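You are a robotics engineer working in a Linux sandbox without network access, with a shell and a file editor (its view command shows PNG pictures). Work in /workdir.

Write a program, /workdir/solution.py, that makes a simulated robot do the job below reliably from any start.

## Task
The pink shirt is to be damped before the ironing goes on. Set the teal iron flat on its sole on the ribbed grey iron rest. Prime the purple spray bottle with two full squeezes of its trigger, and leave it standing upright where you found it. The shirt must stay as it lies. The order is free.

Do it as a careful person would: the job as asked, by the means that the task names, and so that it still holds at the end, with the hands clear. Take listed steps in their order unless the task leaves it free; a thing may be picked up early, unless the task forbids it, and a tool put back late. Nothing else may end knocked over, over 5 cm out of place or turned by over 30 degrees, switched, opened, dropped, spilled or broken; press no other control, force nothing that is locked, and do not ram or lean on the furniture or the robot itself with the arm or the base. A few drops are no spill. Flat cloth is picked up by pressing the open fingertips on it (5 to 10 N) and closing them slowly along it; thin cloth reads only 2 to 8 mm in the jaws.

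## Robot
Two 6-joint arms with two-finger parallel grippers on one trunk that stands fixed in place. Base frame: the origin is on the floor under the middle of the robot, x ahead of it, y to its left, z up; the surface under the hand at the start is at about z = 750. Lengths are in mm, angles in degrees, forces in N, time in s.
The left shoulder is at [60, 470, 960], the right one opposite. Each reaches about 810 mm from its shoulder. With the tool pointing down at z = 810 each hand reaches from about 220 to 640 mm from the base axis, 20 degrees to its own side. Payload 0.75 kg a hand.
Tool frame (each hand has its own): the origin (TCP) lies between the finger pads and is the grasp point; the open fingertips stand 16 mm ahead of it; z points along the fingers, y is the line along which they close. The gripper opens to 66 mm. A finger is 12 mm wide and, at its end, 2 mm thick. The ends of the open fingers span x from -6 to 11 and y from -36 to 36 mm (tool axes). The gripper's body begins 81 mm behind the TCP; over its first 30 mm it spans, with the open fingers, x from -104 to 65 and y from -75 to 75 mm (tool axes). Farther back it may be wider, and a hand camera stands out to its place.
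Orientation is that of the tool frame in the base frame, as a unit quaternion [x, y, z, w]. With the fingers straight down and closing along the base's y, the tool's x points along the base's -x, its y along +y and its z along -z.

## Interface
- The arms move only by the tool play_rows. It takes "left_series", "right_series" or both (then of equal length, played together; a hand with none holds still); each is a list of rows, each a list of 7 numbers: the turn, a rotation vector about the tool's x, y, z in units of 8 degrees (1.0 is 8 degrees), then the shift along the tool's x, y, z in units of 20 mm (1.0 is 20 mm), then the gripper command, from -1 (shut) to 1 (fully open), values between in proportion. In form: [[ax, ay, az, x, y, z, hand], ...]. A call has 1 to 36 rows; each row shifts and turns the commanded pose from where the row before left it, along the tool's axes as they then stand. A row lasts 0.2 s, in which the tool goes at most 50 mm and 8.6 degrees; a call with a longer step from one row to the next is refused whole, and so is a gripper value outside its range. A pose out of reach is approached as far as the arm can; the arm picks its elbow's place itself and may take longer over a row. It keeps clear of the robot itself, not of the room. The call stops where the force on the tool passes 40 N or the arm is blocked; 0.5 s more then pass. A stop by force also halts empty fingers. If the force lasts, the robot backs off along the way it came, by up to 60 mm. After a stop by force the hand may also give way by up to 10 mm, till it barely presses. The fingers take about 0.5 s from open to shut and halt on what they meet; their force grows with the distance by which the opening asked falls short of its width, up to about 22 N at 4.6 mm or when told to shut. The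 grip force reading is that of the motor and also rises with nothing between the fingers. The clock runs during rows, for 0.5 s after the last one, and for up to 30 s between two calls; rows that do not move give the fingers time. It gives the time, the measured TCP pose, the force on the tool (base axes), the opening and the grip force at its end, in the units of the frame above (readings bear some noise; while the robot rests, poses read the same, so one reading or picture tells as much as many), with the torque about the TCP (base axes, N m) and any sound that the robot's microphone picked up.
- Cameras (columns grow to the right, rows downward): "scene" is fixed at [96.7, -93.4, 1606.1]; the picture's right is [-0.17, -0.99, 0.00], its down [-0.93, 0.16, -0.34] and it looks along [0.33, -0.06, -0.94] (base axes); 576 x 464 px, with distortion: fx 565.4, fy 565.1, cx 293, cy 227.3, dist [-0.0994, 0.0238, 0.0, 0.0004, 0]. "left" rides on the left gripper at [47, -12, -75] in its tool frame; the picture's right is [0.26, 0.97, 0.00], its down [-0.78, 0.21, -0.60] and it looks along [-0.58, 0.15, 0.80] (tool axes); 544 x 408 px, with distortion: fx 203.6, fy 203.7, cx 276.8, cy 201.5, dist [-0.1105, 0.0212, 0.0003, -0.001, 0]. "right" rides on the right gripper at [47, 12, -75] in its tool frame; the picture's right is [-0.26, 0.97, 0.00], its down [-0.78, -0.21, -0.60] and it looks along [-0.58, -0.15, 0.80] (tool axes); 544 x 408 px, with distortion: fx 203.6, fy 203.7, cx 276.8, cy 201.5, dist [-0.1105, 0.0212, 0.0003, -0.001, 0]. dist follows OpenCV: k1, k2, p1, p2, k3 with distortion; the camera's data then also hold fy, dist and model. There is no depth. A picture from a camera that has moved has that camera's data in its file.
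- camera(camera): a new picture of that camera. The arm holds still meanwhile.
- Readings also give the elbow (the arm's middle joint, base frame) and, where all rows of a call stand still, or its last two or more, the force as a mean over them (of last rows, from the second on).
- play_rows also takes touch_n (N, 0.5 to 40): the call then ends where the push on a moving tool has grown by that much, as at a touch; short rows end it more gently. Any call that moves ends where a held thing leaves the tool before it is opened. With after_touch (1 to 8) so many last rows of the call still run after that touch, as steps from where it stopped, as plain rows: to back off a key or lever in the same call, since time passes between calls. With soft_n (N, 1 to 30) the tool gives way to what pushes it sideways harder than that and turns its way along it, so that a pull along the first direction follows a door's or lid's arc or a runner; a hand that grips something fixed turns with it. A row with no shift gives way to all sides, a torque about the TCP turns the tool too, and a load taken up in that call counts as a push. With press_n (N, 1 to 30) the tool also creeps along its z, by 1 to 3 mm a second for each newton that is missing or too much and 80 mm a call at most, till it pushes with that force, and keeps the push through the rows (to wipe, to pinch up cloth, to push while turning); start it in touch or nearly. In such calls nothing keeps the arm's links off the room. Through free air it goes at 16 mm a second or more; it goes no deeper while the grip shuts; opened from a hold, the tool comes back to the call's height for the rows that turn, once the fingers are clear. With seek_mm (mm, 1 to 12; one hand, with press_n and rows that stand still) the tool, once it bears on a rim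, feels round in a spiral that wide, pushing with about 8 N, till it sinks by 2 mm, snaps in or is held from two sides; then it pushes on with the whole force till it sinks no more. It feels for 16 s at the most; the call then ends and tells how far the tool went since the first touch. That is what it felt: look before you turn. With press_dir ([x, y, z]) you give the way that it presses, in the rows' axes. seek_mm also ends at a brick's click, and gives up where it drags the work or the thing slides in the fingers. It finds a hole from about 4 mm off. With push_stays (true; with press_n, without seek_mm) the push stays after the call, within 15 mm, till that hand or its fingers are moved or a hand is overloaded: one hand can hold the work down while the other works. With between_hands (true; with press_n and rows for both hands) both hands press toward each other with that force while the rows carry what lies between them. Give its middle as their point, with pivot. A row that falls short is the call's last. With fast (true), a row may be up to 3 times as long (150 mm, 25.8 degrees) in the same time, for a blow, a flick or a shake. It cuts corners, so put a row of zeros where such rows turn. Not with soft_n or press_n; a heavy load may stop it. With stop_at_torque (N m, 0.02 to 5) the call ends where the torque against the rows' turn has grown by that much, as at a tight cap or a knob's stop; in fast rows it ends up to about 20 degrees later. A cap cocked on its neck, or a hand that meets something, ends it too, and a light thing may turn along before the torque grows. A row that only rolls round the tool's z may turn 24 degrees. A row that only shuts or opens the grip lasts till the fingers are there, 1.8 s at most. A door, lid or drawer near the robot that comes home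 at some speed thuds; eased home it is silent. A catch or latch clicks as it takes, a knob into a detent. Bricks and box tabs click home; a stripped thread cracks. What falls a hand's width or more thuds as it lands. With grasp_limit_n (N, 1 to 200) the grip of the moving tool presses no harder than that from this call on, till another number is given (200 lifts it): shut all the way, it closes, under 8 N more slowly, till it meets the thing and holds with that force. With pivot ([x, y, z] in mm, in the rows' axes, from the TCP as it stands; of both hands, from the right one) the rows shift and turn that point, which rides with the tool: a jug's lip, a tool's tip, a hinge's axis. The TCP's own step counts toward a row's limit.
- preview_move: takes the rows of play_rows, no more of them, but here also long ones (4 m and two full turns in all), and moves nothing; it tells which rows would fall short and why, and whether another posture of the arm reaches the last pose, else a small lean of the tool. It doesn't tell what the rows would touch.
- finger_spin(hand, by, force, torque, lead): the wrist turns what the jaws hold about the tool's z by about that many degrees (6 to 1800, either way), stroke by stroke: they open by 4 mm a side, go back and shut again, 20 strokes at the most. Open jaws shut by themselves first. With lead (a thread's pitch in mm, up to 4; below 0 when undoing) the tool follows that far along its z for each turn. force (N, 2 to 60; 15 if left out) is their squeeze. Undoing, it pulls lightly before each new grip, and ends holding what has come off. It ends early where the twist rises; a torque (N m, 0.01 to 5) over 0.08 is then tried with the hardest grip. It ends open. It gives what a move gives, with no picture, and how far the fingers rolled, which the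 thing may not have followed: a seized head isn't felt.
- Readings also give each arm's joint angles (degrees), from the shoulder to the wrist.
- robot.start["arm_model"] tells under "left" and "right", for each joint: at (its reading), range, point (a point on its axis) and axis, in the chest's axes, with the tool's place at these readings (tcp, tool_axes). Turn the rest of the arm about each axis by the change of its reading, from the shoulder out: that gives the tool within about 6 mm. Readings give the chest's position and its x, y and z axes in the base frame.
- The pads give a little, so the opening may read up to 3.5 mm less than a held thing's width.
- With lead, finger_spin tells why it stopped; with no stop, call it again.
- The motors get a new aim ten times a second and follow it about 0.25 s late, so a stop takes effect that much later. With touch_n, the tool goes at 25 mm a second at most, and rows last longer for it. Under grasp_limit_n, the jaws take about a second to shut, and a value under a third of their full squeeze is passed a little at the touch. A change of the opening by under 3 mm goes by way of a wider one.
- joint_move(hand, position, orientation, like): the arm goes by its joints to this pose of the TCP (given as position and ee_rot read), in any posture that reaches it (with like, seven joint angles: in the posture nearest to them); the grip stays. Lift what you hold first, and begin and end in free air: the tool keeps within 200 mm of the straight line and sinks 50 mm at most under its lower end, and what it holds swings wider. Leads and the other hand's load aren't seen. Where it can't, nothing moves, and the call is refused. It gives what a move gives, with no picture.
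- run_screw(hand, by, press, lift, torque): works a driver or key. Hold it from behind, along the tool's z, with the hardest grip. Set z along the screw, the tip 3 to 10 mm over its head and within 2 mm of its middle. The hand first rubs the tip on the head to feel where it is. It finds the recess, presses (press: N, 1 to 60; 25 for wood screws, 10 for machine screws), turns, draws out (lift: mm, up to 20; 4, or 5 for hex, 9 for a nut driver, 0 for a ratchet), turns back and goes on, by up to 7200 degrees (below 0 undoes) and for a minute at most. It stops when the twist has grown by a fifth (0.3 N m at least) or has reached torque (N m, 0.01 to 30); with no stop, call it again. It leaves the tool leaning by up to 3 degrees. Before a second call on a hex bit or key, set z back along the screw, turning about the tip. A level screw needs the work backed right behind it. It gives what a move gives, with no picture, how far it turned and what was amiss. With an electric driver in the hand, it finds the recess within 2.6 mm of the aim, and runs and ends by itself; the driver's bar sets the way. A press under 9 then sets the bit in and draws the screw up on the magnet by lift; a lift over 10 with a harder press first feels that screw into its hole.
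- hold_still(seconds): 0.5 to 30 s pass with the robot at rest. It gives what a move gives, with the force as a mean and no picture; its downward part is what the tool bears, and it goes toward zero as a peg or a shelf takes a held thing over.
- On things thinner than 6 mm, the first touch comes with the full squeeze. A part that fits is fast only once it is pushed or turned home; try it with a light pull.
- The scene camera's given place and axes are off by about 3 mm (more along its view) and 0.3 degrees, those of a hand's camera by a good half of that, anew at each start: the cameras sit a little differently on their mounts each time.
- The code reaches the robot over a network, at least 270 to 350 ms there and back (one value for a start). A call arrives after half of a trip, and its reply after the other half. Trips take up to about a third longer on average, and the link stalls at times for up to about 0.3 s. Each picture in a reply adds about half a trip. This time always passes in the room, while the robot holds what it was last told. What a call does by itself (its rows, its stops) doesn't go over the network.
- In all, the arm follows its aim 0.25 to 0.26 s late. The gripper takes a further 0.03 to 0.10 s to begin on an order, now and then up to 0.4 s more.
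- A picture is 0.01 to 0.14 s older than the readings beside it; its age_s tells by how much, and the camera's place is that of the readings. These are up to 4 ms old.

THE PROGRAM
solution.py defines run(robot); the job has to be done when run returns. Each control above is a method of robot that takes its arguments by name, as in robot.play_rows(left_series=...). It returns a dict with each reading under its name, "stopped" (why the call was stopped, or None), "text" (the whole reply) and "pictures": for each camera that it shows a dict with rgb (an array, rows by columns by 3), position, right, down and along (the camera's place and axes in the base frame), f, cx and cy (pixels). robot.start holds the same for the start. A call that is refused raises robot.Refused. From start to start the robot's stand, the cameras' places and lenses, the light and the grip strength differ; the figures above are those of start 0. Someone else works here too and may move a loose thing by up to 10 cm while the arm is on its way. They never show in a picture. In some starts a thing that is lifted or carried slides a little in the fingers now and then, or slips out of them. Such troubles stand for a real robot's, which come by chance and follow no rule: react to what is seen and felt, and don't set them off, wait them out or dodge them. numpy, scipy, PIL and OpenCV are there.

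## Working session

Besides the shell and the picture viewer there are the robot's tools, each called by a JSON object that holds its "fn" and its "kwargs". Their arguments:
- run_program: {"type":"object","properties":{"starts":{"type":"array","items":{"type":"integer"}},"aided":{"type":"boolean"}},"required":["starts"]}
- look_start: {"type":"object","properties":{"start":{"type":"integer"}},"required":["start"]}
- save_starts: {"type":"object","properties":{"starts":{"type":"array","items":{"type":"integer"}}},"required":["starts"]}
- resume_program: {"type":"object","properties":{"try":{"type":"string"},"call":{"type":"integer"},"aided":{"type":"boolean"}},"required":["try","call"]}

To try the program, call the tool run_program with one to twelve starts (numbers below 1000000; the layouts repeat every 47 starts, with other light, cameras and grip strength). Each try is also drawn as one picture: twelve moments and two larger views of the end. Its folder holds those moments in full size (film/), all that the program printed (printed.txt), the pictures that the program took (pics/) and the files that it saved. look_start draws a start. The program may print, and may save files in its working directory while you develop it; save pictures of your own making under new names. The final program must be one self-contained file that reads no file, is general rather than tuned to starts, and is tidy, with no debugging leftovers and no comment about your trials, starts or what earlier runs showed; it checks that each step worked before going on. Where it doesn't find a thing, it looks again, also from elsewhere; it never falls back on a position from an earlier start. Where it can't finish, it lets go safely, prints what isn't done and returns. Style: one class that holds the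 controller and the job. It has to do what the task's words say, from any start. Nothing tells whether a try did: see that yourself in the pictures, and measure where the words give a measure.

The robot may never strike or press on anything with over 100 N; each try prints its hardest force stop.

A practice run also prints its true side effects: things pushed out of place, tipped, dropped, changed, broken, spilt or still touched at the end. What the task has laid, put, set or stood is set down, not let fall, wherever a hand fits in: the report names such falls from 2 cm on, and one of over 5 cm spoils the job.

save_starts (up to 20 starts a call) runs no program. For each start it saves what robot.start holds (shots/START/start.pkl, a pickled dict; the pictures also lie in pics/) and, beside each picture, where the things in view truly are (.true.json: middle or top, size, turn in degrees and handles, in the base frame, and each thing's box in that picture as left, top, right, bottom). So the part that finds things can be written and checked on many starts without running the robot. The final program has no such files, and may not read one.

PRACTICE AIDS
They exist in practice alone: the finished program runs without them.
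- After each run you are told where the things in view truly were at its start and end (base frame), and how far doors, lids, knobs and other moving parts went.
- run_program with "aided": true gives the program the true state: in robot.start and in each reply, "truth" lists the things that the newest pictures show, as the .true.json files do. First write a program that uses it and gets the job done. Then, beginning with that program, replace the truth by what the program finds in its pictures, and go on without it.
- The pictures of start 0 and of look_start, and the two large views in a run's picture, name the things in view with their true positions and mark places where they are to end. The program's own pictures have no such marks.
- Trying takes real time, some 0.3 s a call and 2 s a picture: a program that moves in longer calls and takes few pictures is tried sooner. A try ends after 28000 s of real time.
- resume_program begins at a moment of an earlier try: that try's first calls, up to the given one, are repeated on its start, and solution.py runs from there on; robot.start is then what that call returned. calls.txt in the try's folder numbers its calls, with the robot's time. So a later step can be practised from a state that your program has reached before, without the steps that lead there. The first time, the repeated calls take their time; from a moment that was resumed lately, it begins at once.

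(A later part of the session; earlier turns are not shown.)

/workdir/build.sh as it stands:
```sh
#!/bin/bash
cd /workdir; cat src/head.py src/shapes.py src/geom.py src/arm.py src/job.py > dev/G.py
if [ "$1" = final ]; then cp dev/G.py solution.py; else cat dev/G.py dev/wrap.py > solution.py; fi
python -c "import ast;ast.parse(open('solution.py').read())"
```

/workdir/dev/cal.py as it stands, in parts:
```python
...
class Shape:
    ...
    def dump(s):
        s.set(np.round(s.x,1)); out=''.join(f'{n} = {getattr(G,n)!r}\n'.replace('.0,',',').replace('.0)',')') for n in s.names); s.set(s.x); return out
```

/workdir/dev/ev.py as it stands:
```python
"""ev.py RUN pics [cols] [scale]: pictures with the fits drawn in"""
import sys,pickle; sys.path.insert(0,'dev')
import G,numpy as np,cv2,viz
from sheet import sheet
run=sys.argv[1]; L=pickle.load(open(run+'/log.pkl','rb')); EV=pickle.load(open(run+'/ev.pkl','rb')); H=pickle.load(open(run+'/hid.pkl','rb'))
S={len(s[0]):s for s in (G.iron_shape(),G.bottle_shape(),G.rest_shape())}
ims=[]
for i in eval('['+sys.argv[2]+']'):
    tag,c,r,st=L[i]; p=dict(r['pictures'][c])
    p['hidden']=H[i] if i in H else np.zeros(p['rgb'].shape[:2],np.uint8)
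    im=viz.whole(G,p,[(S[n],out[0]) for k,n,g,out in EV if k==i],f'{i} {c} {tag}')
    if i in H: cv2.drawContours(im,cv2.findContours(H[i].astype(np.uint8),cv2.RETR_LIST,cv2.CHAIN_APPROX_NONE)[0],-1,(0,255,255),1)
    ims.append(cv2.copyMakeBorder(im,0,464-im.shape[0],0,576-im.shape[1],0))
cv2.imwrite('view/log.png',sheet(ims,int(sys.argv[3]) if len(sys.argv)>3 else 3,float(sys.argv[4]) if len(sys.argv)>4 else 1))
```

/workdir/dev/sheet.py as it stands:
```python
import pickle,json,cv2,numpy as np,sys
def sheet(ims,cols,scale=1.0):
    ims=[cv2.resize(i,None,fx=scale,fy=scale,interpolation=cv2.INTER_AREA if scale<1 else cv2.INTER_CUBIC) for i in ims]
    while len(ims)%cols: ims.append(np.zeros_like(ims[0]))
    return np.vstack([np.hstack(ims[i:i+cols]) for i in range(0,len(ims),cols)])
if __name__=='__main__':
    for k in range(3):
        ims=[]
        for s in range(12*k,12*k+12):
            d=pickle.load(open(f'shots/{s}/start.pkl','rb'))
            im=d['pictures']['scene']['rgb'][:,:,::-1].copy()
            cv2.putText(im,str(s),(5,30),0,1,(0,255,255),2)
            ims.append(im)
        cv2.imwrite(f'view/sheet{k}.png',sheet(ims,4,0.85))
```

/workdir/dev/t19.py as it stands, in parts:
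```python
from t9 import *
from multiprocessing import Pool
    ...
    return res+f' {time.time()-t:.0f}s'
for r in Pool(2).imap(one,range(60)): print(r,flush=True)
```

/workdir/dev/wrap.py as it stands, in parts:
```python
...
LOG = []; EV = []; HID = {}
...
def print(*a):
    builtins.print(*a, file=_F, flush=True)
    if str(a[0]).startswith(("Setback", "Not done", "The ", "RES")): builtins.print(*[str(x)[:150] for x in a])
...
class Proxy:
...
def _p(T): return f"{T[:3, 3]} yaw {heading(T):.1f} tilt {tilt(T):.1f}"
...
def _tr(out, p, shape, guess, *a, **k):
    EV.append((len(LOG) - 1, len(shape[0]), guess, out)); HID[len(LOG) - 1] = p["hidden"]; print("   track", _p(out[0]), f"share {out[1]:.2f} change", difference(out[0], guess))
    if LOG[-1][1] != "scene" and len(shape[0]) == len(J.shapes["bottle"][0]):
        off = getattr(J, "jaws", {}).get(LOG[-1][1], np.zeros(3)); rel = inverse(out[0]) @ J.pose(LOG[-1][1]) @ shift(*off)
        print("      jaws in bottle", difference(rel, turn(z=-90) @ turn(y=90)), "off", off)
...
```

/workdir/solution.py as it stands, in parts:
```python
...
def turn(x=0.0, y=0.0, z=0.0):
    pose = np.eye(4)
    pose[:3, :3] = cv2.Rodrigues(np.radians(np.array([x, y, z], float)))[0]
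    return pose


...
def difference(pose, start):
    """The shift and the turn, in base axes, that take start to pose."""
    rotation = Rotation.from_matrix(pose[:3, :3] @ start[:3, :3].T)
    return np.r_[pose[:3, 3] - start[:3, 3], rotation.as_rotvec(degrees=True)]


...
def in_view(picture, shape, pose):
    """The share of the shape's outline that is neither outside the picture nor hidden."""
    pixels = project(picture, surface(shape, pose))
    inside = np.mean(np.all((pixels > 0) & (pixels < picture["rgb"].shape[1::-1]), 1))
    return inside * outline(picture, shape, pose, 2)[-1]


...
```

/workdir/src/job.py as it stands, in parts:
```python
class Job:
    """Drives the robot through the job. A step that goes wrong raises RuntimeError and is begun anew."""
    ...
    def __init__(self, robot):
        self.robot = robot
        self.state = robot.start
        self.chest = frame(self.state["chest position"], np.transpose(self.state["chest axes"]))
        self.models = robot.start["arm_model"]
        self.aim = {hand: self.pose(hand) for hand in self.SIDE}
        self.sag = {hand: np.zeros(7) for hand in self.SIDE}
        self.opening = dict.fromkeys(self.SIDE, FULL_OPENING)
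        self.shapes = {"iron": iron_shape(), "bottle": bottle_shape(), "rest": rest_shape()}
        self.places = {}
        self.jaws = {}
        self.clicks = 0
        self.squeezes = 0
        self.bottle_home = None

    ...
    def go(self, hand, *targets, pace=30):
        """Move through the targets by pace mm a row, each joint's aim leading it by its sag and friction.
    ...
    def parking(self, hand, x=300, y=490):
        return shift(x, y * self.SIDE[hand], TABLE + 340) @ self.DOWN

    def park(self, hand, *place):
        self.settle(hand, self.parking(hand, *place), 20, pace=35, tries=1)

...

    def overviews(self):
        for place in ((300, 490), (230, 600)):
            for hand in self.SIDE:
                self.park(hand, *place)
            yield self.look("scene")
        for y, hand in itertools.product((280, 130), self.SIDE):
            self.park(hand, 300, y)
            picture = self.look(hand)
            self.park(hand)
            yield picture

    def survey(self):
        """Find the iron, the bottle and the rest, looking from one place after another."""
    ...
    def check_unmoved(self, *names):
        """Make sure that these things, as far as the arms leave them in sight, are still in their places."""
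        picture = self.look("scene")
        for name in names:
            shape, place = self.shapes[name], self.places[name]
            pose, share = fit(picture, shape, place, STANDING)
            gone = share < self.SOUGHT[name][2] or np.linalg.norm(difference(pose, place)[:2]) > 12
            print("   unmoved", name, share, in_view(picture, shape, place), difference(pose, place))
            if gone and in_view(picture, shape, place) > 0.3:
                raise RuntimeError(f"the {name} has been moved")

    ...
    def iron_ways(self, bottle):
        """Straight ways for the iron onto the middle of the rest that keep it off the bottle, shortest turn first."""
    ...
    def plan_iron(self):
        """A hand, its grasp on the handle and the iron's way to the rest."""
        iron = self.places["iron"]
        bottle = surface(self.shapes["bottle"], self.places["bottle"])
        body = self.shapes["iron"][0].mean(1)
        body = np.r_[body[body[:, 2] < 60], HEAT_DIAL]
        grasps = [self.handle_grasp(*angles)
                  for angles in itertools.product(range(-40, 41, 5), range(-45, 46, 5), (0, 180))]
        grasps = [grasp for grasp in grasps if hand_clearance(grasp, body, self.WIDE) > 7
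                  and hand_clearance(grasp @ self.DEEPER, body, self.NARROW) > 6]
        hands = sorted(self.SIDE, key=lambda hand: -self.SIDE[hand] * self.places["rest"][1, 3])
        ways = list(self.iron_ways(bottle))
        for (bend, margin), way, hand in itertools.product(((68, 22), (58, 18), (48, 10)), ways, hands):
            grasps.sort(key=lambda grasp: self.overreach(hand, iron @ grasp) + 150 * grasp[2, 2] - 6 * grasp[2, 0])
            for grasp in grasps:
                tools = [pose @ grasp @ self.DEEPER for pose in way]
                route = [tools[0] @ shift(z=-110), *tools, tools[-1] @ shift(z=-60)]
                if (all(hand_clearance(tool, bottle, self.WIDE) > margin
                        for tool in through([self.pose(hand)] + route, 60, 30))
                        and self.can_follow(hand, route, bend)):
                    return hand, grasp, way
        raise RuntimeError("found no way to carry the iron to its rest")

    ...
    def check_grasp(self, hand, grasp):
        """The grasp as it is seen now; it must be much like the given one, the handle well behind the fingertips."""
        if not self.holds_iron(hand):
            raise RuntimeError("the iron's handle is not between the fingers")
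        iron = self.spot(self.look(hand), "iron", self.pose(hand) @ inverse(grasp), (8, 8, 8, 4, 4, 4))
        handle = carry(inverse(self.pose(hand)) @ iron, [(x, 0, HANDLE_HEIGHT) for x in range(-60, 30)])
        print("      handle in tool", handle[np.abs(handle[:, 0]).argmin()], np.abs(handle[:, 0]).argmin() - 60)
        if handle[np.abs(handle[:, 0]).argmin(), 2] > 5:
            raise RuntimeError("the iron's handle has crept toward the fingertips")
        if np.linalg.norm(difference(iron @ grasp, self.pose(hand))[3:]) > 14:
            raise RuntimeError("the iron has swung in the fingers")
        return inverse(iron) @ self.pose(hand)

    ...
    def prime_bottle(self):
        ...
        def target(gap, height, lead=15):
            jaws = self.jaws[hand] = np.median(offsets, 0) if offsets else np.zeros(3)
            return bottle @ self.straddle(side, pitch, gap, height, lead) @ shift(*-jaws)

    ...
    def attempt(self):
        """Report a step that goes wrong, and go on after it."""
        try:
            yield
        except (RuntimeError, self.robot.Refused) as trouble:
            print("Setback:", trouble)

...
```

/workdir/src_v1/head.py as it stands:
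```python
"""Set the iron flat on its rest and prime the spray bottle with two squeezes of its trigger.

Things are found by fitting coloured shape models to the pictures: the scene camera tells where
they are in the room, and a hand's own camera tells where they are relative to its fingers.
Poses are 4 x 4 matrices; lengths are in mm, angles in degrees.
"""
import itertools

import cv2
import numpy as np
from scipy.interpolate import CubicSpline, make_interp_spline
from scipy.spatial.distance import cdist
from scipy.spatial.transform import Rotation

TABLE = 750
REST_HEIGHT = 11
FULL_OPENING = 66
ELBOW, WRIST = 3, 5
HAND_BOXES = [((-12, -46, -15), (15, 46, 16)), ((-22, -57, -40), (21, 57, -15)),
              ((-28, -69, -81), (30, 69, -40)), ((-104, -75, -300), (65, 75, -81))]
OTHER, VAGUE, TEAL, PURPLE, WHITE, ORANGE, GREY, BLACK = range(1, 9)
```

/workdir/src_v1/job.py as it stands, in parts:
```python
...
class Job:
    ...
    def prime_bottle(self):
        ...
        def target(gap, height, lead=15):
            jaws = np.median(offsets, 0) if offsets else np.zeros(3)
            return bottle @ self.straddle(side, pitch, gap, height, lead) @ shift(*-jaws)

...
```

```bash
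cd /workdir; python - <<'E'
def edit(path, pairs):
    s=open(path).read()
    for a,b in pairs:
        assert s.count(a)==1,(s.count(a),a)
        s=s.replace(a,b)
    open(path,'w').write(s)
edit('src/job.py',[
('''        ways = list(self.iron_ways(bottle))
        for (bend, margin), way, hand in itertools.product(((68, 22), (58, 18), (48, 10)), ways, hands):
''','''        demands = (68, 22), (58, 18), (48, 10), (30, 8)  # the elbow's least bend, the hand's least gap to the bottle
        for way, (bend, margin), hand in itertools.product(self.iron_ways(bottle), demands, hands):
'''),
('''        self.jaws = {}
''',''),
('''            print("   unmoved", name, share, in_view(picture, shape, place), difference(pose, place))
''',''),
('''        print("      handle in tool", handle[np.abs(handle[:, 0]).argmin()], np.abs(handle[:, 0]).argmin() - 60)
''',''),
('jaws = self.jaws[hand] = np.median','jaws = np.median'),
])
edit('dev/wrap.py',[('''        off = getattr(J, "jaws", {}).get(LOG[-1][1], np.zeros(3));''','''        off = np.zeros(3);''')])
E
./build.sh; sed -i 's/for r in Pool(2).imap(one,range(60))/for r in Pool(2).imap(one,eval(sys.argv[1]))/; s/^from t9 import \*/import sys\nfrom t9 import */' dev/t19.py; OMP_NUM_THREADS=1 timeout 560 python dev/t19.py "[1,7,13,19,49,61,67,73,79,91]"
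cat > dev/e18.py <<'E'

_search = search
def search(picture, *a):
    return (None, 0.0) if LOG[-1][1] == "scene" else _search(picture, *a)
def run(robot):
    global J
    J = Job(Proxy(robot))
    try:
        with J.attempt(): J.survey()
        print("RES", {k: _p(v) for k, v in J.places.items()}.get("iron"), [_p(J.places[k]) for k in J.places if k != "iron"])
    finally:
        pickle.dump(LOG, open("log.pkl", "wb")); pickle.dump(EV, open("ev.pkl", "wb")); pickle.dump(HID, open("hid.pkl", "wb"))
E
cat dev/e18.py >> solution.py
```

```text
1 L[100. 100.] iron [ 49. -16.] right [-40.  40.   0.] goal 90 over 142 ('left', 1, 0) 21s
7 L[100. 100.] bottle [ 8. 50.] right [-40.  40.   0.] goal 90 over 115 ('left', 1, 0) 20s
13 L[100. 100.] iron [ 59. -67.] right [-30.  40.   0.] goal 90 over 136 ('left', 1, 0) 17s
19 L[100. 100.] bottle [-83.  45.] right [-40.  40.   0.] goal 90 over 115 ('left', 1, 0) 19s
49 L[100. 100.] bottle [-47.  54.] right [-40.  40.   0.] goal 90 over 115 ('left', 1, 0) 19s
61 L[100. 100.] iron [-15. -58.] right [-30.  35. 180.] goal 90 over 93 ('left', 1, 0) 11s
67 L[100. 100.] bottle [-33.  20.] right [-40.  40.   0.] goal 90 over 115 ('left', 1, 0) 14s
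73 L[100. 100.] iron [-51.   2.] right [-40.  30.   0.] goal 90 over 90 ('left', 1, 0) 1s
79 L[100. 100.] bottle [35.  8.] right [-40.  40.   0.] goal 90 over 115 ('left', 1, 0) 14s
91 L[100. 100.] iron [-39. -19.] right [-35.  35.   0.] goal 90 over 90 ('left', 1, 0) 10s
```

{"fn": "run_program", "kwargs": {"starts": [0,1], "aided": true}}

```text
start 0: the program ran to its end; ended at 52 s after 18 calls; force stops 0; side effects: none; picture: runs/028_start0/film.png
truly, at the start (base frame, mm): iron middle [460.0, -107.0, 817.0], turned 179.0 degrees; silicone iron rest middle [360.0, -230.0, 755.0], turned -90.0 degrees; linen spray trigger middle [450.0, 39.0, 930.0], turned to -0.0 degrees (shut 0.0, open 20.0); linen spray middle [450.0, 8.0, 862.0], turned -90.0 degrees; heat dial middle [475.0, -107.0, 817.0], turned to 0.0 degrees (shut 0.0, open 270.0); iron plug middle [310.0, -520.0, 755.0], turned 0.0 degrees; socket switch middle [382.0, -513.0, 752.0], turned to 12.0 degrees (shut -12.0, open 12.0); cord guard middle [602.0, -110.0, 842.0], turned to -10.0 degrees (shut -10.0, open 100.0)
truly, at the end (base frame, mm): iron middle [460.0, -107.0, 817.0], turned 179.0 degrees; silicone iron rest middle [360.0, -230.0, 755.0], turned -90.0 degrees; linen spray trigger middle [450.0, 39.0, 930.0], turned to -0.0 degrees (shut 0.0, open 20.0); iron plug middle [310.0, -520.0, 755.0], turned 0.0 degrees; socket switch middle [382.0, -513.0, 752.0], turned to 12.0 degrees (shut -12.0, open 12.0); packing slip middle [722.0, 525.0, 1110.0], its own corners [[670.0, 599.0, 1110.0], [670.0, 451.0, 1110.0], [775.0, 451.0, 1110.0], [775.0, 599.0, 1110.0]], 100% lying open
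truly, parts that move: linen spray trigger turns from 0 (shut) to 20 (open) degrees: -0 at the start, -0 to -0 on the way, -0 at the end; heat dial turns from 0 (shut) to 270 (open) degrees: 0 at the start, 0 to 0 on the way, 0 at the end; socket switch turns from -12 (shut) to 12 (open) degrees: 12 at the start, 12 to 12 on the way, 12 at the end; cord guard turns from -10 (shut) to 100 (open) degrees: -10 at the start, -10 to -10 on the way, -10 at the end
Setback: could not find the bottle
RES None []

start 1: the program ran to its end; ended at 51 s after 18 calls; force stops 0; side effects: none; picture: runs/028_start1/film.png
truly, at the start (base frame, mm): iron middle [560.0, -7.0, 817.0], turned 179.0 degrees; silicone iron rest middle [460.0, -130.0, 755.0], turned -90.0 degrees; linen spray trigger middle [550.0, 139.0, 930.0], turned to -0.0 degrees (shut 0.0, open 20.0); linen spray middle [550.0, 108.0, 862.0], turned -90.0 degrees; heat dial middle [575.0, -7.0, 817.0], turned to 0.0 degrees (shut 0.0, open 270.0); iron plug middle [410.0, -420.0, 755.0], turned 0.0 degrees; socket switch middle [482.0, -413.0, 752.0], turned to 12.0 degrees (shut -12.0, open 12.0); cord guard middle [702.0, -10.0, 842.0], turned to -10.0 degrees (shut -10.0, open 100.0)
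truly, at the end (base frame, mm): iron middle [560.0, -7.0, 817.0], turned 179.0 degrees; silicone iron rest middle [460.0, -130.0, 755.0], turned -90.0 degrees; linen spray trigger middle [550.0, 139.0, 930.0], turned to -0.0 degrees (shut 0.0, open 20.0); iron plug middle [410.0, -420.0, 755.0], turned 0.0 degrees; socket switch middle [482.0, -413.0, 752.0], turned to 12.0 degrees (shut -12.0, open 12.0)
truly, parts that move: linen spray trigger turns from 0 (shut) to 20 (open) degrees: -0 at the start, -0 to -0 on the way, -0 at the end; heat dial turns from 0 (shut) to 270 (open) degrees: 0 at the start, 0 to 0 on the way, 0 at the end; socket switch turns from -12 (shut) to 12 (open) degrees: 12 at the start, 12 to 12 on the way, 12 at the end; cord guard turns from -10 (shut) to 100 (open) degrees: -10 at the start, -10 to -10 on the way, -10 at the end
Setback: could not find the iron
RES None []
```

```bash
cd /workdir; for s in 0 1; do grep "PIC\|search" runs/028_start$s/log.txt | sed 's/I\[.*//' | cut -c1-100; done; python dev/ev.py runs/028_start0 2,3,4,5 4 0.8; cp view/log.png view/a.png; python dev/ev.py runs/028_start1 2,3,4,5 4 0.8; python -c "
import cv2,numpy as np
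cv2.imwrite('view/log.png',np.vstack([cv2.imread('view/a.png'),cv2.imread('view/log.png')]))"
```

```text
PIC 0 scene overviews<survey  
PIC 1 scene overviews<survey  
PIC 2 left overviews<survey  
   search 3 [ 453.4 -102.7  752.2] yaw 179.9 tilt 5.7 share 0.54
   search 4 [456.   12.8 750. ] yaw -44.8 tilt 0.0 share 0.12
   search 7 [ 353.1 -226.2  750. ] yaw 87.4 tilt 0.0 share 0.24
PIC 3 right overviews<survey  
   search 4 [ 364.4 -121.7  750. ] yaw -101.4 tilt 0.0 share 0.09
   search 7 [ 356.2 -217.1  750. ] yaw 88.3 tilt 0.0 share 0.77
PIC 4 left overviews<survey  
   search 4 [475.2   6.9 750. ] yaw 74.4 tilt 0.0 share 0.14
PIC 5 right overviews<survey  
   search 4 [ 253.1 -310.3  750. ] yaw 20.9 tilt 0.0 share 0.15
PIC 0 scene overviews<survey  
PIC 1 scene overviews<survey  
PIC 2 left overviews<survey  
   search 3 [486.2  -7.8 750. ] yaw 148.2 tilt 1.2 share 0.08
   search 4 None share 0.00
   search 7 [ 459.2 -154.6  750. ] yaw -91.4 tilt 0.0 share 0.60
PIC 3 right overviews<survey  
   search 3 [480.2 -72.4 750. ] yaw 147.6 tilt 1.5 share 0.06
   search 4 [ 308.9 -503.9  750. ] yaw 102.5 tilt 0.0 share 0.09
PIC 4 left overviews<survey  
   search 3 [666.3 -28.5 749.6] yaw 161.7 tilt 0.8 share 0.03
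   search 4 [553.   82.9 750. ] yaw 88.3 tilt 0.0 share 0.84
PIC 5 right overviews<survey  
   search 3 [622.8 -20.6 748.8] yaw -6.8 tilt 1.5 share 0.41
```

View /workdir/view/log.png

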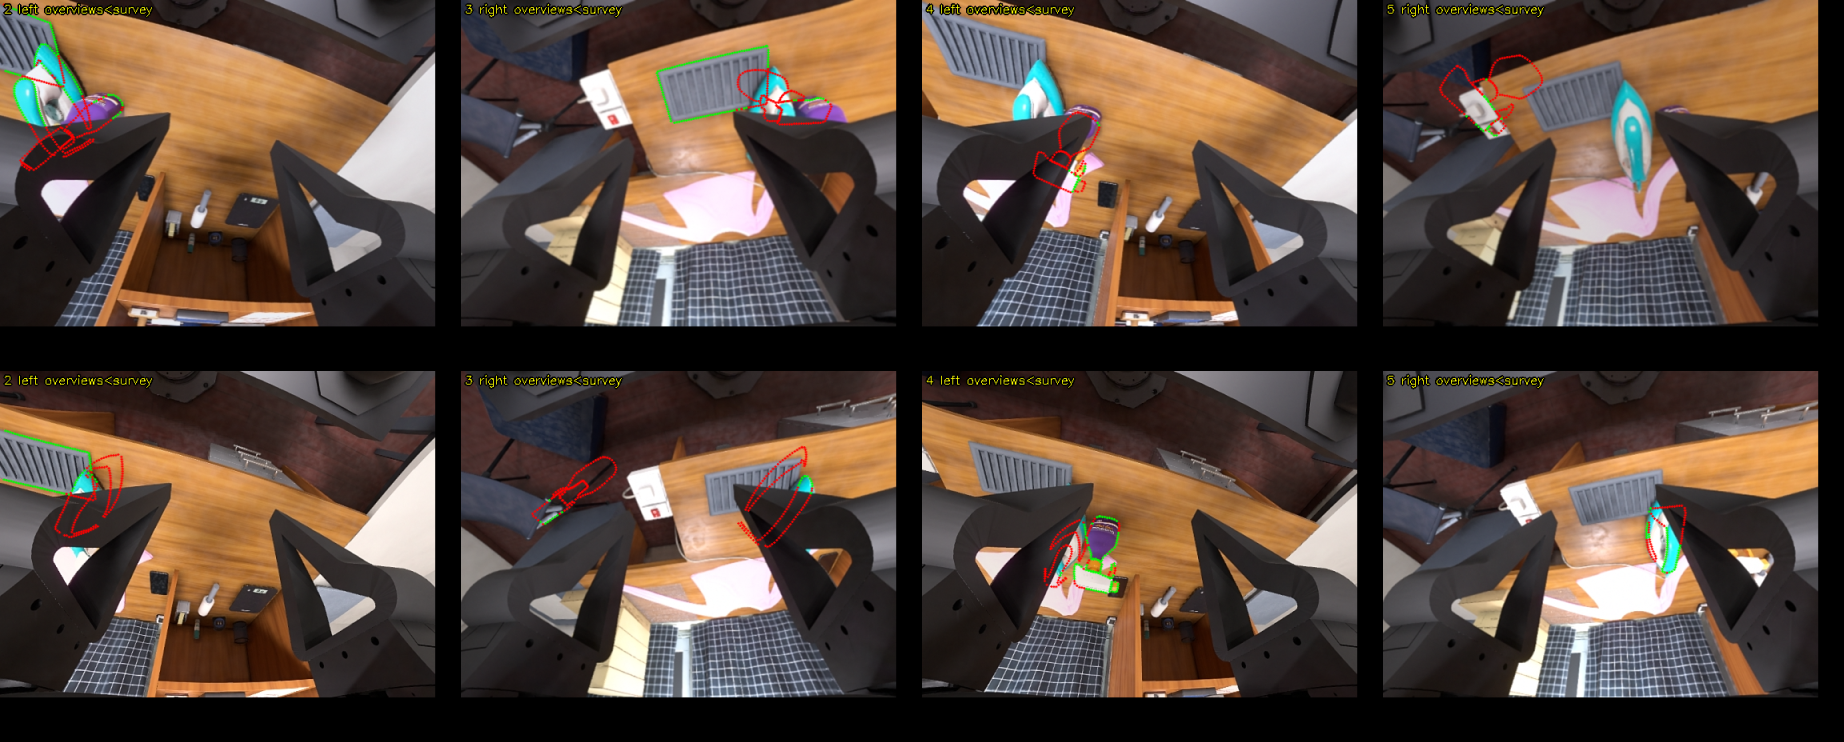

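```bash
cd /workdir; python - <<'E'
def edit(path, pairs):
    s=open(path).read()
    for a,b in pairs:
        assert s.count(a)==1,(s.count(a),a)
        s=s.replace(a,b)
    open(path,'w').write(s)
edit('src/job.py',[
('''    def overviews(self):
        for place''','''    def overviews(self):
        """Pictures of the table: the scene camera's with the arms drawn aside, then each hand's from above."""
        for place'''),
('''        for y, hand in itertools.product((280, 130), self.SIDE):
            self.park(hand, 300, y)
''','''        for y, hand in itertools.product((70, 220), self.SIDE):
            self.go(hand, self.parking(hand, 380, y) @ turn(y=-25))
'''),
])
E
./build.sh; cat dev/e18.py >> solution.py
```

```text
(no output)
```

{"fn": "run_program", "kwargs": {"starts": [0,1,4], "aided": true}}

```text
start 0: the program ran to its end; ended at 37 s after 12 calls; force stops 0; side effects: none; picture: runs/029_start0/film.png
truly, at the start (base frame, mm): iron middle [460.0, -107.0, 817.0], turned 179.0 degrees; silicone iron rest middle [360.0, -230.0, 755.0], turned -90.0 degrees; linen spray trigger middle [450.0, 39.0, 930.0], turned to -0.0 degrees (shut 0.0, open 20.0); linen spray middle [450.0, 8.0, 862.0], turned -90.0 degrees; heat dial middle [475.0, -107.0, 817.0], turned to 0.0 degrees (shut 0.0, open 270.0); iron plug middle [310.0, -520.0, 755.0], turned 0.0 degrees; socket switch middle [382.0, -513.0, 752.0], turned to 12.0 degrees (shut -12.0, open 12.0); cord guard middle [602.0, -110.0, 842.0], turned to -10.0 degrees (shut -10.0, open 100.0)
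truly, at the end (base frame, mm): iron middle [460.0, -107.0, 817.0], turned 179.0 degrees; silicone iron rest middle [360.0, -230.0, 755.0], turned -90.0 degrees; linen spray trigger middle [450.0, 39.0, 930.0], turned to -0.0 degrees (shut 0.0, open 20.0); iron plug middle [310.0, -520.0, 755.0], turned 0.0 degrees; socket switch middle [382.0, -513.0, 752.0], turned to 12.0 degrees (shut -12.0, open 12.0); packing slip middle [722.0, 525.0, 1110.0], its own corners [[670.0, 599.0, 1110.0], [670.0, 451.0, 1110.0], [775.0, 451.0, 1110.0], [775.0, 599.0, 1110.0]], 100% lying open
truly, parts that move: linen spray trigger turns from 0 (shut) to 20 (open) degrees: -0 at the start, -0 to -0 on the way, -0 at the end; heat dial turns from 0 (shut) to 270 (open) degrees: 0 at the start, 0 to 0 on the way, 0 at the end; socket switch turns from -12 (shut) to 12 (open) degrees: 12 at the start, 12 to 12 on the way, 12 at the end; cord guard turns from -10 (shut) to 100 (open) degrees: -10 at the start, -10 to -10 on the way, -10 at the end
RES [ 452.5 -100.4  755.2] yaw 179.9 tilt 6.5 ['[449.5   4.3 750. ] yaw 89.2 tilt 0.0', '[ 343.4 -204.9  750. ] yaw 88.9 tilt 0.0']

start 1: the program ran to its end; ended at 23 s after 9 calls; force stops 0; side effects: none; picture: runs/029_start1/film.png
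truly, at the start (base frame, mm): iron middle [560.0, -7.0, 817.0], turned 179.0 degrees; silicone iron rest middle [460.0, -130.0, 755.0], turned -90.0 degrees; linen spray trigger middle [550.0, 139.0, 930.0], turned to -0.0 degrees (shut 0.0, open 20.0); linen spray middle [550.0, 108.0, 862.0], turned -90.0 degrees; heat dial middle [575.0, -7.0, 817.0], turned to 0.0 degrees (shut 0.0, open 270.0); iron plug middle [410.0, -420.0, 755.0], turned 0.0 degrees; socket switch middle [482.0, -413.0, 752.0], turned to 12.0 degrees (shut -12.0, open 12.0); cord guard middle [702.0, -10.0, 842.0], turned to -10.0 degrees (shut -10.0, open 100.0)
truly, at the end (base frame, mm): iron middle [560.0, -7.0, 817.0], turned 179.0 degrees; silicone iron rest middle [460.0, -130.0, 755.0], turned -90.0 degrees; linen spray trigger middle [550.0, 139.0, 930.0], turned to -0.0 degrees (shut 0.0, open 20.0); iron plug middle [410.0, -420.0, 755.0], turned 0.0 degrees
truly, parts that move: linen spray trigger turns from 0 (shut) to 20 (open) degrees: -0 at the start, -0 to -0 on the way, -0 at the end; heat dial turns from 0 (shut) to 270 (open) degrees: 0 at the start, 0 to 0 on the way, 0 at the end; socket switch turns from -12 (shut) to 12 (open) degrees: 12 at the start, 12 to 12 on the way, 12 at the end; cord guard turns from -10 (shut) to 100 (open) degrees: -10 at the start, -10 to -10 on the way, -10 at the end
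RES [552.6 -22.8 760. ] yaw 176.5 tilt 5.6 ['[553.4  85.6 750. ] yaw 88.2 tilt 0.1', '[ 451.9 -143.2  750. ] yaw -91.7 tilt 0.0']

start 4: the program ran to its end; ended at 39 s after 12 calls; force stops 0; side effects: none; picture: runs/029_start4/film.png
truly, at the start (base frame, mm): iron middle [510.0, -57.0, 817.0], turned 179.0 degrees; silicone iron rest middle [410.0, -180.0, 755.0], turned -90.0 degrees; linen spray trigger middle [500.0, 89.0, 930.0], turned to -0.0 degrees (shut 0.0, open 20.0); linen spray middle [500.0, 58.0, 862.0], turned -90.0 degrees; heat dial middle [525.0, -57.0, 817.0], turned to 0.0 degrees (shut 0.0, open 270.0); cord guard middle [652.0, -60.0, 842.0], turned to -10.0 degrees (shut -10.0, open 100.0); iron plug middle [360.0, -470.0, 755.0], turned 0.0 degrees
truly, at the end (base frame, mm): iron middle [510.0, -57.0, 817.0], turned 179.0 degrees; silicone iron rest middle [410.0, -180.0, 755.0], turned -90.0 degrees; linen spray trigger middle [500.0, 89.0, 930.0], turned to -0.0 degrees (shut 0.0, open 20.0); iron plug middle [360.0, -470.0, 755.0], turned 0.0 degrees; socket switch middle [432.0, -463.0, 752.0], turned to 12.0 degrees (shut -12.0, open 12.0)
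truly, parts that move: linen spray trigger turns from 0 (shut) to 20 (open) degrees: -0 at the start, -0 to -0 on the way, -0 at the end; heat dial turns from 0 (shut) to 270 (open) degrees: 0 at the start, 0 to 0 on the way, 0 at the end; cord guard turns from -10 (shut) to 100 (open) degrees: -10 at the start, -10 to -10 on the way, -10 at the end; socket switch turns from -12 (shut) to 12 (open) degrees: 12 at the start, 12 to 12 on the way, 12 at the end
RES [497.4 -58.7 754.5] yaw 180.0 tilt 8.1 ['[491.8  50.1 750. ] yaw 91.8 tilt 0.1', '[ 405.2 -208.4  750. ] yaw 93.2 tilt 0.0']
```

```bash
cd /workdir; ./build.sh final; python -m pyflakes solution.py 2>&1 | head; awk 'length>120{print FILENAME": "FNR": "length}' solution.py; grep -n "print(\|open(\|truth\|pickle" solution.py; python - <<'E'
import ast,re
s=open('/workdir/solution.py').read(); t=ast.parse(s)
names=[n.name for n in ast.walk(t) if isinstance(n,ast.FunctionDef)]+[x.id for n in t.body if isinstance(n,ast.Assign) for y in n.targets for x in ast.walk(y) if isinstance(x,ast.Name)]
print([n for n in names if len(re.findall(r'\b'+n+r'\b',s))<2])
E
sed -n '/^class Job/,$p' solution.py | sed -n '105,470p'
```

```text
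python3.13: No module named pyflakes
solution.py: 348: 123
solution.py: 579: 121
solution.py: 688: 123
solution.py: 831: 126
solution.py: 832: 126
901:            print("Setback:", trouble)
932:            print("Not done:", fault)
['heading', 'run', '__init__']

    # Seeing

    def look(self, camera):
        """A new picture, with a mask of what the robot itself hides in it."""
        picture = self.robot.camera(camera=camera)["pictures"][camera]
        if camera in self.SIDE:
            return hiding(picture, render(picture, finger_shape(self.width(camera)), self.pose(camera))[0] >= 0, 13)
        arms = np.zeros(picture["rgb"].shape[:2], np.uint8)
        for hand in self.SIDE:
            for points in self.arm_parts(hand):
                cv2.fillConvexPoly(arms, cv2.convexHull(project(picture, points).astype(np.int32)), 1)
        return hiding(picture, arms, 3)

    def arm_parts(self, hand):
        """The corners of boxes that hold the fingers, the gripper's body and the arm's links."""
        def corners(low, high):
            return np.array(list(itertools.product(*zip(low, high))), float)

        tool = self.pose(hand)
        for box, side in itertools.product(FINGER_BOXES, (1, -1)):
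            yield carry(tool, (corners(*box) + [0, self.width(hand) / 2, 0]) * [1, side, 1])
        for box in BODY_BOXES:
            yield carry(tool, corners(*box))
        joints = carry(self.chest, arm_pose(self.models[hand], np.array(self.state[hand + "_joint angles"]))[1])
        for ends in zip(joints, joints[1:]):
            yield np.concatenate([end + corners([-35] * 3, [35] * 3) for end in ends])

    def overviews(self):
        """Pictures of the table: the scene camera's with the arms drawn aside, then each hand's from above."""
        for place in ((300, 490), (230, 600)):
            for hand in self.SIDE:
                self.park(hand, *place)
            yield self.look("scene")
        for y, hand in itertools.product((70, 220), self.SIDE):
            self.go(hand, self.parking(hand, 380, y) @ turn(y=-25))
            picture = self.look(hand)
            self.park(hand)
            yield picture

    def survey(self):
        """Find the iron, the bottle and the rest, looking from one place after another."""
        known, found, self.places = self.places, {}, {}
        for picture in self.overviews():
            for name, (colour, spread, enough) in self.SOUGHT.items():
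                if name not in found:
                    guesses = [known[name]] if name in known else []
                    pose, share = search(picture, self.shapes[name], colour, spread, guesses)
                    if share > enough:
                        found[name] = pose
                if name == "iron" and name in found:
                    picture = hiding(picture, render(picture, self.shapes[name], found[name])[0] >= 0, 5)
            if len(found) == len(self.SOUGHT):
                self.places = found
                return
        raise RuntimeError("could not find the " + " and the ".join(self.SOUGHT.keys() - found.keys()))

    def spot(self, picture, name, guess, spread=(15, 15, 15, 3, 3, 4)):
        """Where a thing is according to a hand's picture, in the terms of that hand's readings."""
        best, best_share = None, 0.5
        for reach in (20, 70, 140):
            pose, share = track(picture, self.shapes[name], guess, spread, reach)
            if share > 0.75:
                return pose
            if share > best_share:
                best, best_share = pose, share
        if best is None:
            raise RuntimeError(f"the {name} is not where it was expected")
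        return best

    def check_unmoved(self, *names):
        """Make sure that these things, as far as the arms leave them in sight, are still in their places."""
        picture = self.look("scene")
        for name in names:
            shape, place = self.shapes[name], self.places[name]
            pose, share = fit(picture, shape, place, STANDING)
            gone = share < self.SOUGHT[name][2] or np.linalg.norm(difference(pose, place)[:2]) > 12
            if gone and in_view(picture, shape, place) > 0.3:
                raise RuntimeError(f"the {name} has been moved")

    # The iron

    def iron_is_set(self, slack):
        """Whether the iron lies flat along the middle of the rest, its sole at most slack mm over the sides."""
        iron = inverse(self.places["rest"]) @ self.places["iron"]
        overhang = np.abs(carry(iron, IRON_SOLE)[:, 1]).max() - REST_REACH[1]
        return overhang < slack and abs(carry(iron, (5, 0, 0))[0]) < 20 + slack and tilt(iron) < 3.5

    def reach(self, hand, tool):
        """The level line from the shoulder to the wrist."""
        return (carry(tool, WRIST_CENTRE) - carry(self.chest, self.models[hand]["point"][SHOULDER]))[:2]

    def overreach(self, hand, tool):
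        return max(np.linalg.norm(self.reach(hand, tool)) - BEARING_REACH, 0)

    def bearable(self, hand, tool):
        """The pose, moved outward if a stretched arm's shoulder would have to raise the load to get there."""
        shoulder = self.joints(hand)[SHOULDER]
        for _ in range(80):
            if not self.overreach(hand, tool) or next(self.trace(hand, [tool]))[0][SHOULDER] >= shoulder:
                break
            tool = shift(*unit(self.reach(hand, tool))) @ tool
        return tool

    def iron_ways(self, bottle):
        """Straight ways for the iron onto the middle of the rest that keep it off the bottle, shortest turn first."""
        iron, rest = self.places["iron"], self.places["rest"]
        goals = [rest @ turn(z=yaw) @ shift(-5, 0, REST_HEIGHT) for yaw in (0, 180)]
        goals.sort(key=lambda goal: abs(difference(goal, iron)[5]) - 40 * unit(bottle.mean(0) - goal[:3, 3]) @ goal[:3, 0])
        for goal in goals:
            way = [iron] + between(iron, goal, 25, 12)
            gaps = [cdist(surface(self.shapes["iron"], pose), bottle).min() for pose in way]
            if min(gaps) > min(gaps[0] - 2, 20):
                yield way

    def handle_grasp(self, roll, pitch, flip):
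        """The tool in the iron's axes. A leaning pad bears with its lower edge, which goes over the centre of mass."""
        place = shift(IRON_BALANCE + np.clip(pitch, -12, 12), 0, HANDLE_HEIGHT)
        return place @ turn(x=roll) @ turn(y=pitch) @ turn(z=flip) @ self.DOWN @ shift(z=-1)

    def plan_iron(self):
        """A hand, its grasp on the handle and the iron's way to the rest."""
        iron = self.places["iron"]
        bottle = surface(self.shapes["bottle"], self.places["bottle"])
        body = self.shapes["iron"][0].mean(1)
        body = np.r_[body[body[:, 2] < 60], HEAT_DIAL]
        grasps = [self.handle_grasp(*angles)
                  for angles in itertools.product(range(-40, 41, 5), range(-45, 46, 5), (0, 180))]
        grasps = [grasp for grasp in grasps if hand_clearance(grasp, body, self.WIDE) > 7
                  and hand_clearance(grasp @ self.DEEPER, body, self.NARROW) > 6]
        hands = sorted(self.SIDE, key=lambda hand: -self.SIDE[hand] * self.places["rest"][1, 3])
        demands = (68, 22), (58, 18), (48, 10), (30, 8)  # the elbow's least bend, the hand's least gap to the bottle
        for way, (bend, margin), hand in itertools.product(self.iron_ways(bottle), demands, hands):
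            grasps.sort(key=lambda grasp: self.overreach(hand, iron @ grasp) + 150 * grasp[2, 2] - 6 * grasp[2, 0])
            for grasp in grasps:
                tools = [pose @ grasp @ self.DEEPER for pose in way]
                route = [tools[0] @ shift(z=-110), *tools, tools[-1] @ shift(z=-60)]
                if (all(hand_clearance(tool, bottle, self.WIDE) > margin
                        for tool in through([self.pose(hand)] + route, 60, 30))
                        and self.can_follow(hand, route, bend)):
                    return hand, grasp, way
        raise RuntimeError("found no way to carry the iron to its rest")

    def take_iron(self, hand, grasp):
        """Grip the handle; returns the tool's pose in the iron's axes, as the hand's camera sees it."""
        iron = self.places["iron"]
        self.opening[hand] = self.WIDE
        self.go(hand, iron @ grasp @ shift(z=-100))
        for depth, opening in ((shift(z=-45), self.WIDE), (shift(), self.WIDE), (self.DEEPER, self.NARROW)):
            iron = self.spot(self.look(hand), "iron", iron)
            if np.linalg.norm(difference(iron, self.places["iron"])[:2]) > 45:
                raise RuntimeError("the iron has been moved")
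            self.opening[hand] = opening
            self.settle(hand, iron @ grasp @ depth, 2.5, pace=12)
        self.check_unmoved("iron", "bottle", "rest")
        self.grip(hand, 36, 0, 0, grasp_limit_n=200)
        return self.check_grasp(hand, inverse(iron) @ self.pose(hand))

    def holds_iron(self, hand):
        return self.opening[hand] == 0 and 20 < self.width(hand) < 42

    def check_grasp(self, hand, grasp):
        """The grasp as it is seen now; it must be much like the given one, the handle well behind the fingertips."""
        if not self.holds_iron(hand):
            raise RuntimeError("the iron's handle is not between the fingers")
        iron = self.spot(self.look(hand), "iron", self.pose(hand) @ inverse(grasp), (8, 8, 8, 4, 4, 4))
        handle = carry(inverse(self.pose(hand)) @ iron, [(x, 0, HANDLE_HEIGHT) for x in range(-60, 30)])
        if handle[np.abs(handle[:, 0]).argmin(), 2] > 5:
            raise RuntimeError("the iron's handle has crept toward the fingertips")
        if np.linalg.norm(difference(iron @ grasp, self.pose(hand))[3:]) > 14:
            raise RuntimeError("the iron has swung in the fingers")
        return inverse(iron) @ self.pose(hand)

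    def over_rest(self, iron, margin):
        sole = carry(inverse(self.places["rest"]) @ iron, IRON_SOLE)
        return np.all(np.abs(sole[:, :2]) < REST_REACH + margin, 1).any()

    def carry_iron(self, hand, grasp, way):
        """Take the iron along its way, low over the table; returns the tool's pose above the goal.

        It slides as long as the arm is too stretched to bear it, but never into the side of the rest.
        """
        offset = shift(*difference(self.pose(hand), way[0] @ grasp)[:3])
        held = inverse(offset @ way[0]) @ self.pose(hand)
        tools = [offset @ pose @ held for pose in way]
        free = len(way) if self.over_rest(way[0], -5) else [self.over_rest(pose, 8) for pose in way].index(True)
        slid = np.argmin([self.overreach(hand, tool) for tool in tools[:max(free, 1)]])
        if slid:
            self.go(hand, *tools[1:slid + 1], pace=6)
            self.check_grasp(hand, grasp)
        self.sag[hand] = self.sag[hand] - LOAD_SAG
        for tool in tools[slid:]:
            tool = shift(z=tools[-1][2, 3] + 16 - tool[2, 3]) @ tool
            self.settle(hand, self.bearable(hand, tool), 5, pace=10, tries=2)
            self.check_grasp(hand, grasp)
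        return tool

    def set_down(self, hand, above):
        """Lower the iron until the hand falls short of its aim and no longer feels the weight."""
        shortfall = 0
        for _ in range(16):
            height = self.pose(hand)[2, 3] - 7
            self.go(hand, self.bearable(hand, shift(z=height - above[2, 3]) @ above), pace=3)
            shortfall = max(shortfall + self.pose(hand)[2, 3] - height, 0)
            if shortfall > (8 if self.state[hand + "_contact_force"][2] > 0 else 22) or not self.holds_iron(hand):
                return

    def let_go(self, hand, above, unloaded_sag):
        for _ in range(3):
            with self.attempt():
                if self.holds_iron(hand):
                    self.set_down(hand, self.pose(hand) if above is None else above)
                break
        self.sag[hand] = unloaded_sag
        with self.attempt():
            self.go(hand, self.pose(hand), pace=3)
        with self.attempt():
            self.grip(hand, 27, 32, 38, self.NARROW)

    def move_iron(self):
        hand, grasp, way = self.plan_iron()
        above = unloaded_sag = None
        with self.attempt():
            grasp = self.take_iron(hand, grasp)
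            unloaded_sag = self.sag[hand]
            above = self.carry_iron(hand, grasp, way)
        if self.opening[hand] == 0:
            self.let_go(hand, above, self.sag[hand] if unloaded_sag is None else unloaded_sag)
        with self.attempt():
            self.go(hand, self.pose(hand) @ inverse(self.DEEPER), pace=5)
        self.opening[hand] = self.WIDE
        self.withdraw(hand)

    def withdraw(self, hand):
        back = self.pose(hand) @ shift(z=-50)
        self.go(hand, back, pace=10)
        self.opening[hand] = FULL_OPENING
        self.go(hand, shift(z=50) @ moved(back, 0.15 * difference(self.parking(hand), back)), self.parking(hand))

    # The bottle

    @staticmethod
    def straddle(side, pitch, gap, height, lead=15):
        """The tool in the bottle's axes: one finger behind the neck, the other before the trigger."""
        return (shift(lead, 0, height) @ turn(z=-88 * side) @ turn(y=90 + pitch)) @ shift(z=-gap)

    def plan_bottle(self):
        bottle = self.places["bottle"]
        iron = surface(self.shapes["iron"], self.places["iron"])
        hands = sorted(self.SIDE, key=lambda hand: -self.SIDE[hand] * (bottle[1, 3] - self.places["iron"][1, 3]))
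        for bend, pitch, hand, side in itertools.product((55, 42), (0, 8, 16, 24, 32), hands, (1, -1)):
            route = [bottle @ self.straddle(side, pitch, gap, height) for gap, height in ((130, 230), (110, 150), (-15, 150))]
            if all(hand_clearance(tool, iron) > 12 for tool in through(route, 40, 20)) and self.can_follow(hand, route, bend):
                return hand, side, pitch
        raise RuntimeError("found no way to reach the trigger")

    def righted(self, hand, bottle):
        """Where the bottle, which may have shifted and lean on a finger, will stand once it is free."""
        step = difference(self.spot(self.look(hand), "bottle", bottle, (8, 8, 3, 3, 3, 6)), bottle)
        return moved(bottle, step * [1, 1, 0, 0, 0, 1])

    def squeeze(self, hand, pulled):
        """One stroke of the trigger; the hand gives way to the pulled pose, so that the bottle's foot stays."""
        ready, clicks = self.pose(hand), self.clicks
        self.grip(hand, FULL_OPENING, grasp_limit_n=20)
        try:
            self.opening[hand] = 0
            self.go(hand, pulled, pace=6)
            self.grip(hand, 0, 0)
        finally:
            shut = self.width(hand)
            self.squeezes += self.clicks > clicks or 44 < shut < 50
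            self.opening[hand] = FULL_OPENING
            self.go(hand, ready, pace=6)
        if not 40 < shut < 52:
            raise RuntimeError("the trigger did not go home, or a finger slid off it")

    def prime_bottle(self):
        hand, side, pitch = self.plan_bottle()
        bottle = self.places["bottle"]
        if not self.squeezes:
            self.bottle_home = bottle
        offsets = []

        def target(gap, height, lead=15):
            jaws = np.median(offsets, 0) if offsets else np.zeros(3)
            return bottle @ self.straddle(side, pitch, gap, height, lead) @ shift(*-jaws)

        with self.attempt():
            self.go(hand, target(130, 230))
            self.check_unmoved("bottle", "iron")
            self.go(hand, target(110, 150))
            for gap, tolerance in ((65, 3), (35, 1.5), (35, 1.2), (0, 1.5), (0, 1.5)):
                picture = self.look(hand)
                if gap > 20:
                    fingers, share = fit(dict(picture, hidden=0 * picture["hidden"]), finger_shape(self.width(hand)),
                                         self.pose(hand), (1.5, 1.5, 2, 0.1, 0.1, 0.1))
                    if share > 0.4:
                        offsets.append(carry(inverse(self.pose(hand)), fingers[:3, 3]))
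                bottle = self.spot(picture, "bottle", bottle)
                self.settle(hand, target(gap, 149), tolerance, pace=6)
            while self.squeezes < 2:
                bottle = self.righted(hand, bottle)
                self.settle(hand, target(0, 161, 14), 1.2, pace=3)
                self.squeeze(hand, target(0, 161, 3))
        if carry(inverse(self.pose(hand)), carry(bottle, (0, 0, 150)))[2] < 25:
            for _ in range(2):
                with self.attempt():
                    bottle = self.righted(hand, bottle)
                with self.attempt():
                    self.settle(hand, target(0, 147, 15.5), 1.5, pace=3, tries=3)
            with self.attempt():
                self.go(hand, target(0, 147, 15.5), target(35, 147, 15.5), pace=4)
        self.withdraw(hand)

    @contextlib.contextmanager
    def attempt(self):
        """Report a step that goes wrong, and go on after it."""
        try:
            yield
        except (RuntimeError, self.robot.Refused) as trouble:
            print("Setback:", trouble)

    def undone(self):
        """What is still amiss according to the last survey."""
        if not self.places:
            yield "the things could not be found, so nothing is checked"
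        elif not self.iron_is_set(12):
            yield "the iron is not flat on the middle of its rest"
        if self.squeezes < 2:
            yield f"the trigger had {self.squeezes} of its 2 full squeezes"
        if self.places and self.bottle_home is not None:
            step = difference(self.places["bottle"], self.bottle_home)
            if np.linalg.norm(step[:2]) > 35 or abs(step[5]) > 25:
                yield "the bottle does not stand as it was found"

    def work(self):
        iron_tries = bottle_tries = blind_tries = 0
        while blind_tries < 2:
            with self.attempt():
                blind_tries += 1
                self.survey()
                blind_tries = 0
                if not self.iron_is_set(min(7 * iron_tries - 10, 12)) and iron_tries < self.TRIES:
                    iron_tries += 1
                    self.move_iron()
                elif self.squeezes < 2 and bottle_tries < self.TRIES:
                    bottle_tries += 1
                    self.prime_bottle()
                else:
                    break
        for fault in self.undone():
            print("Not done:", fault)


def run(robot):
    Job(robot).work()
```

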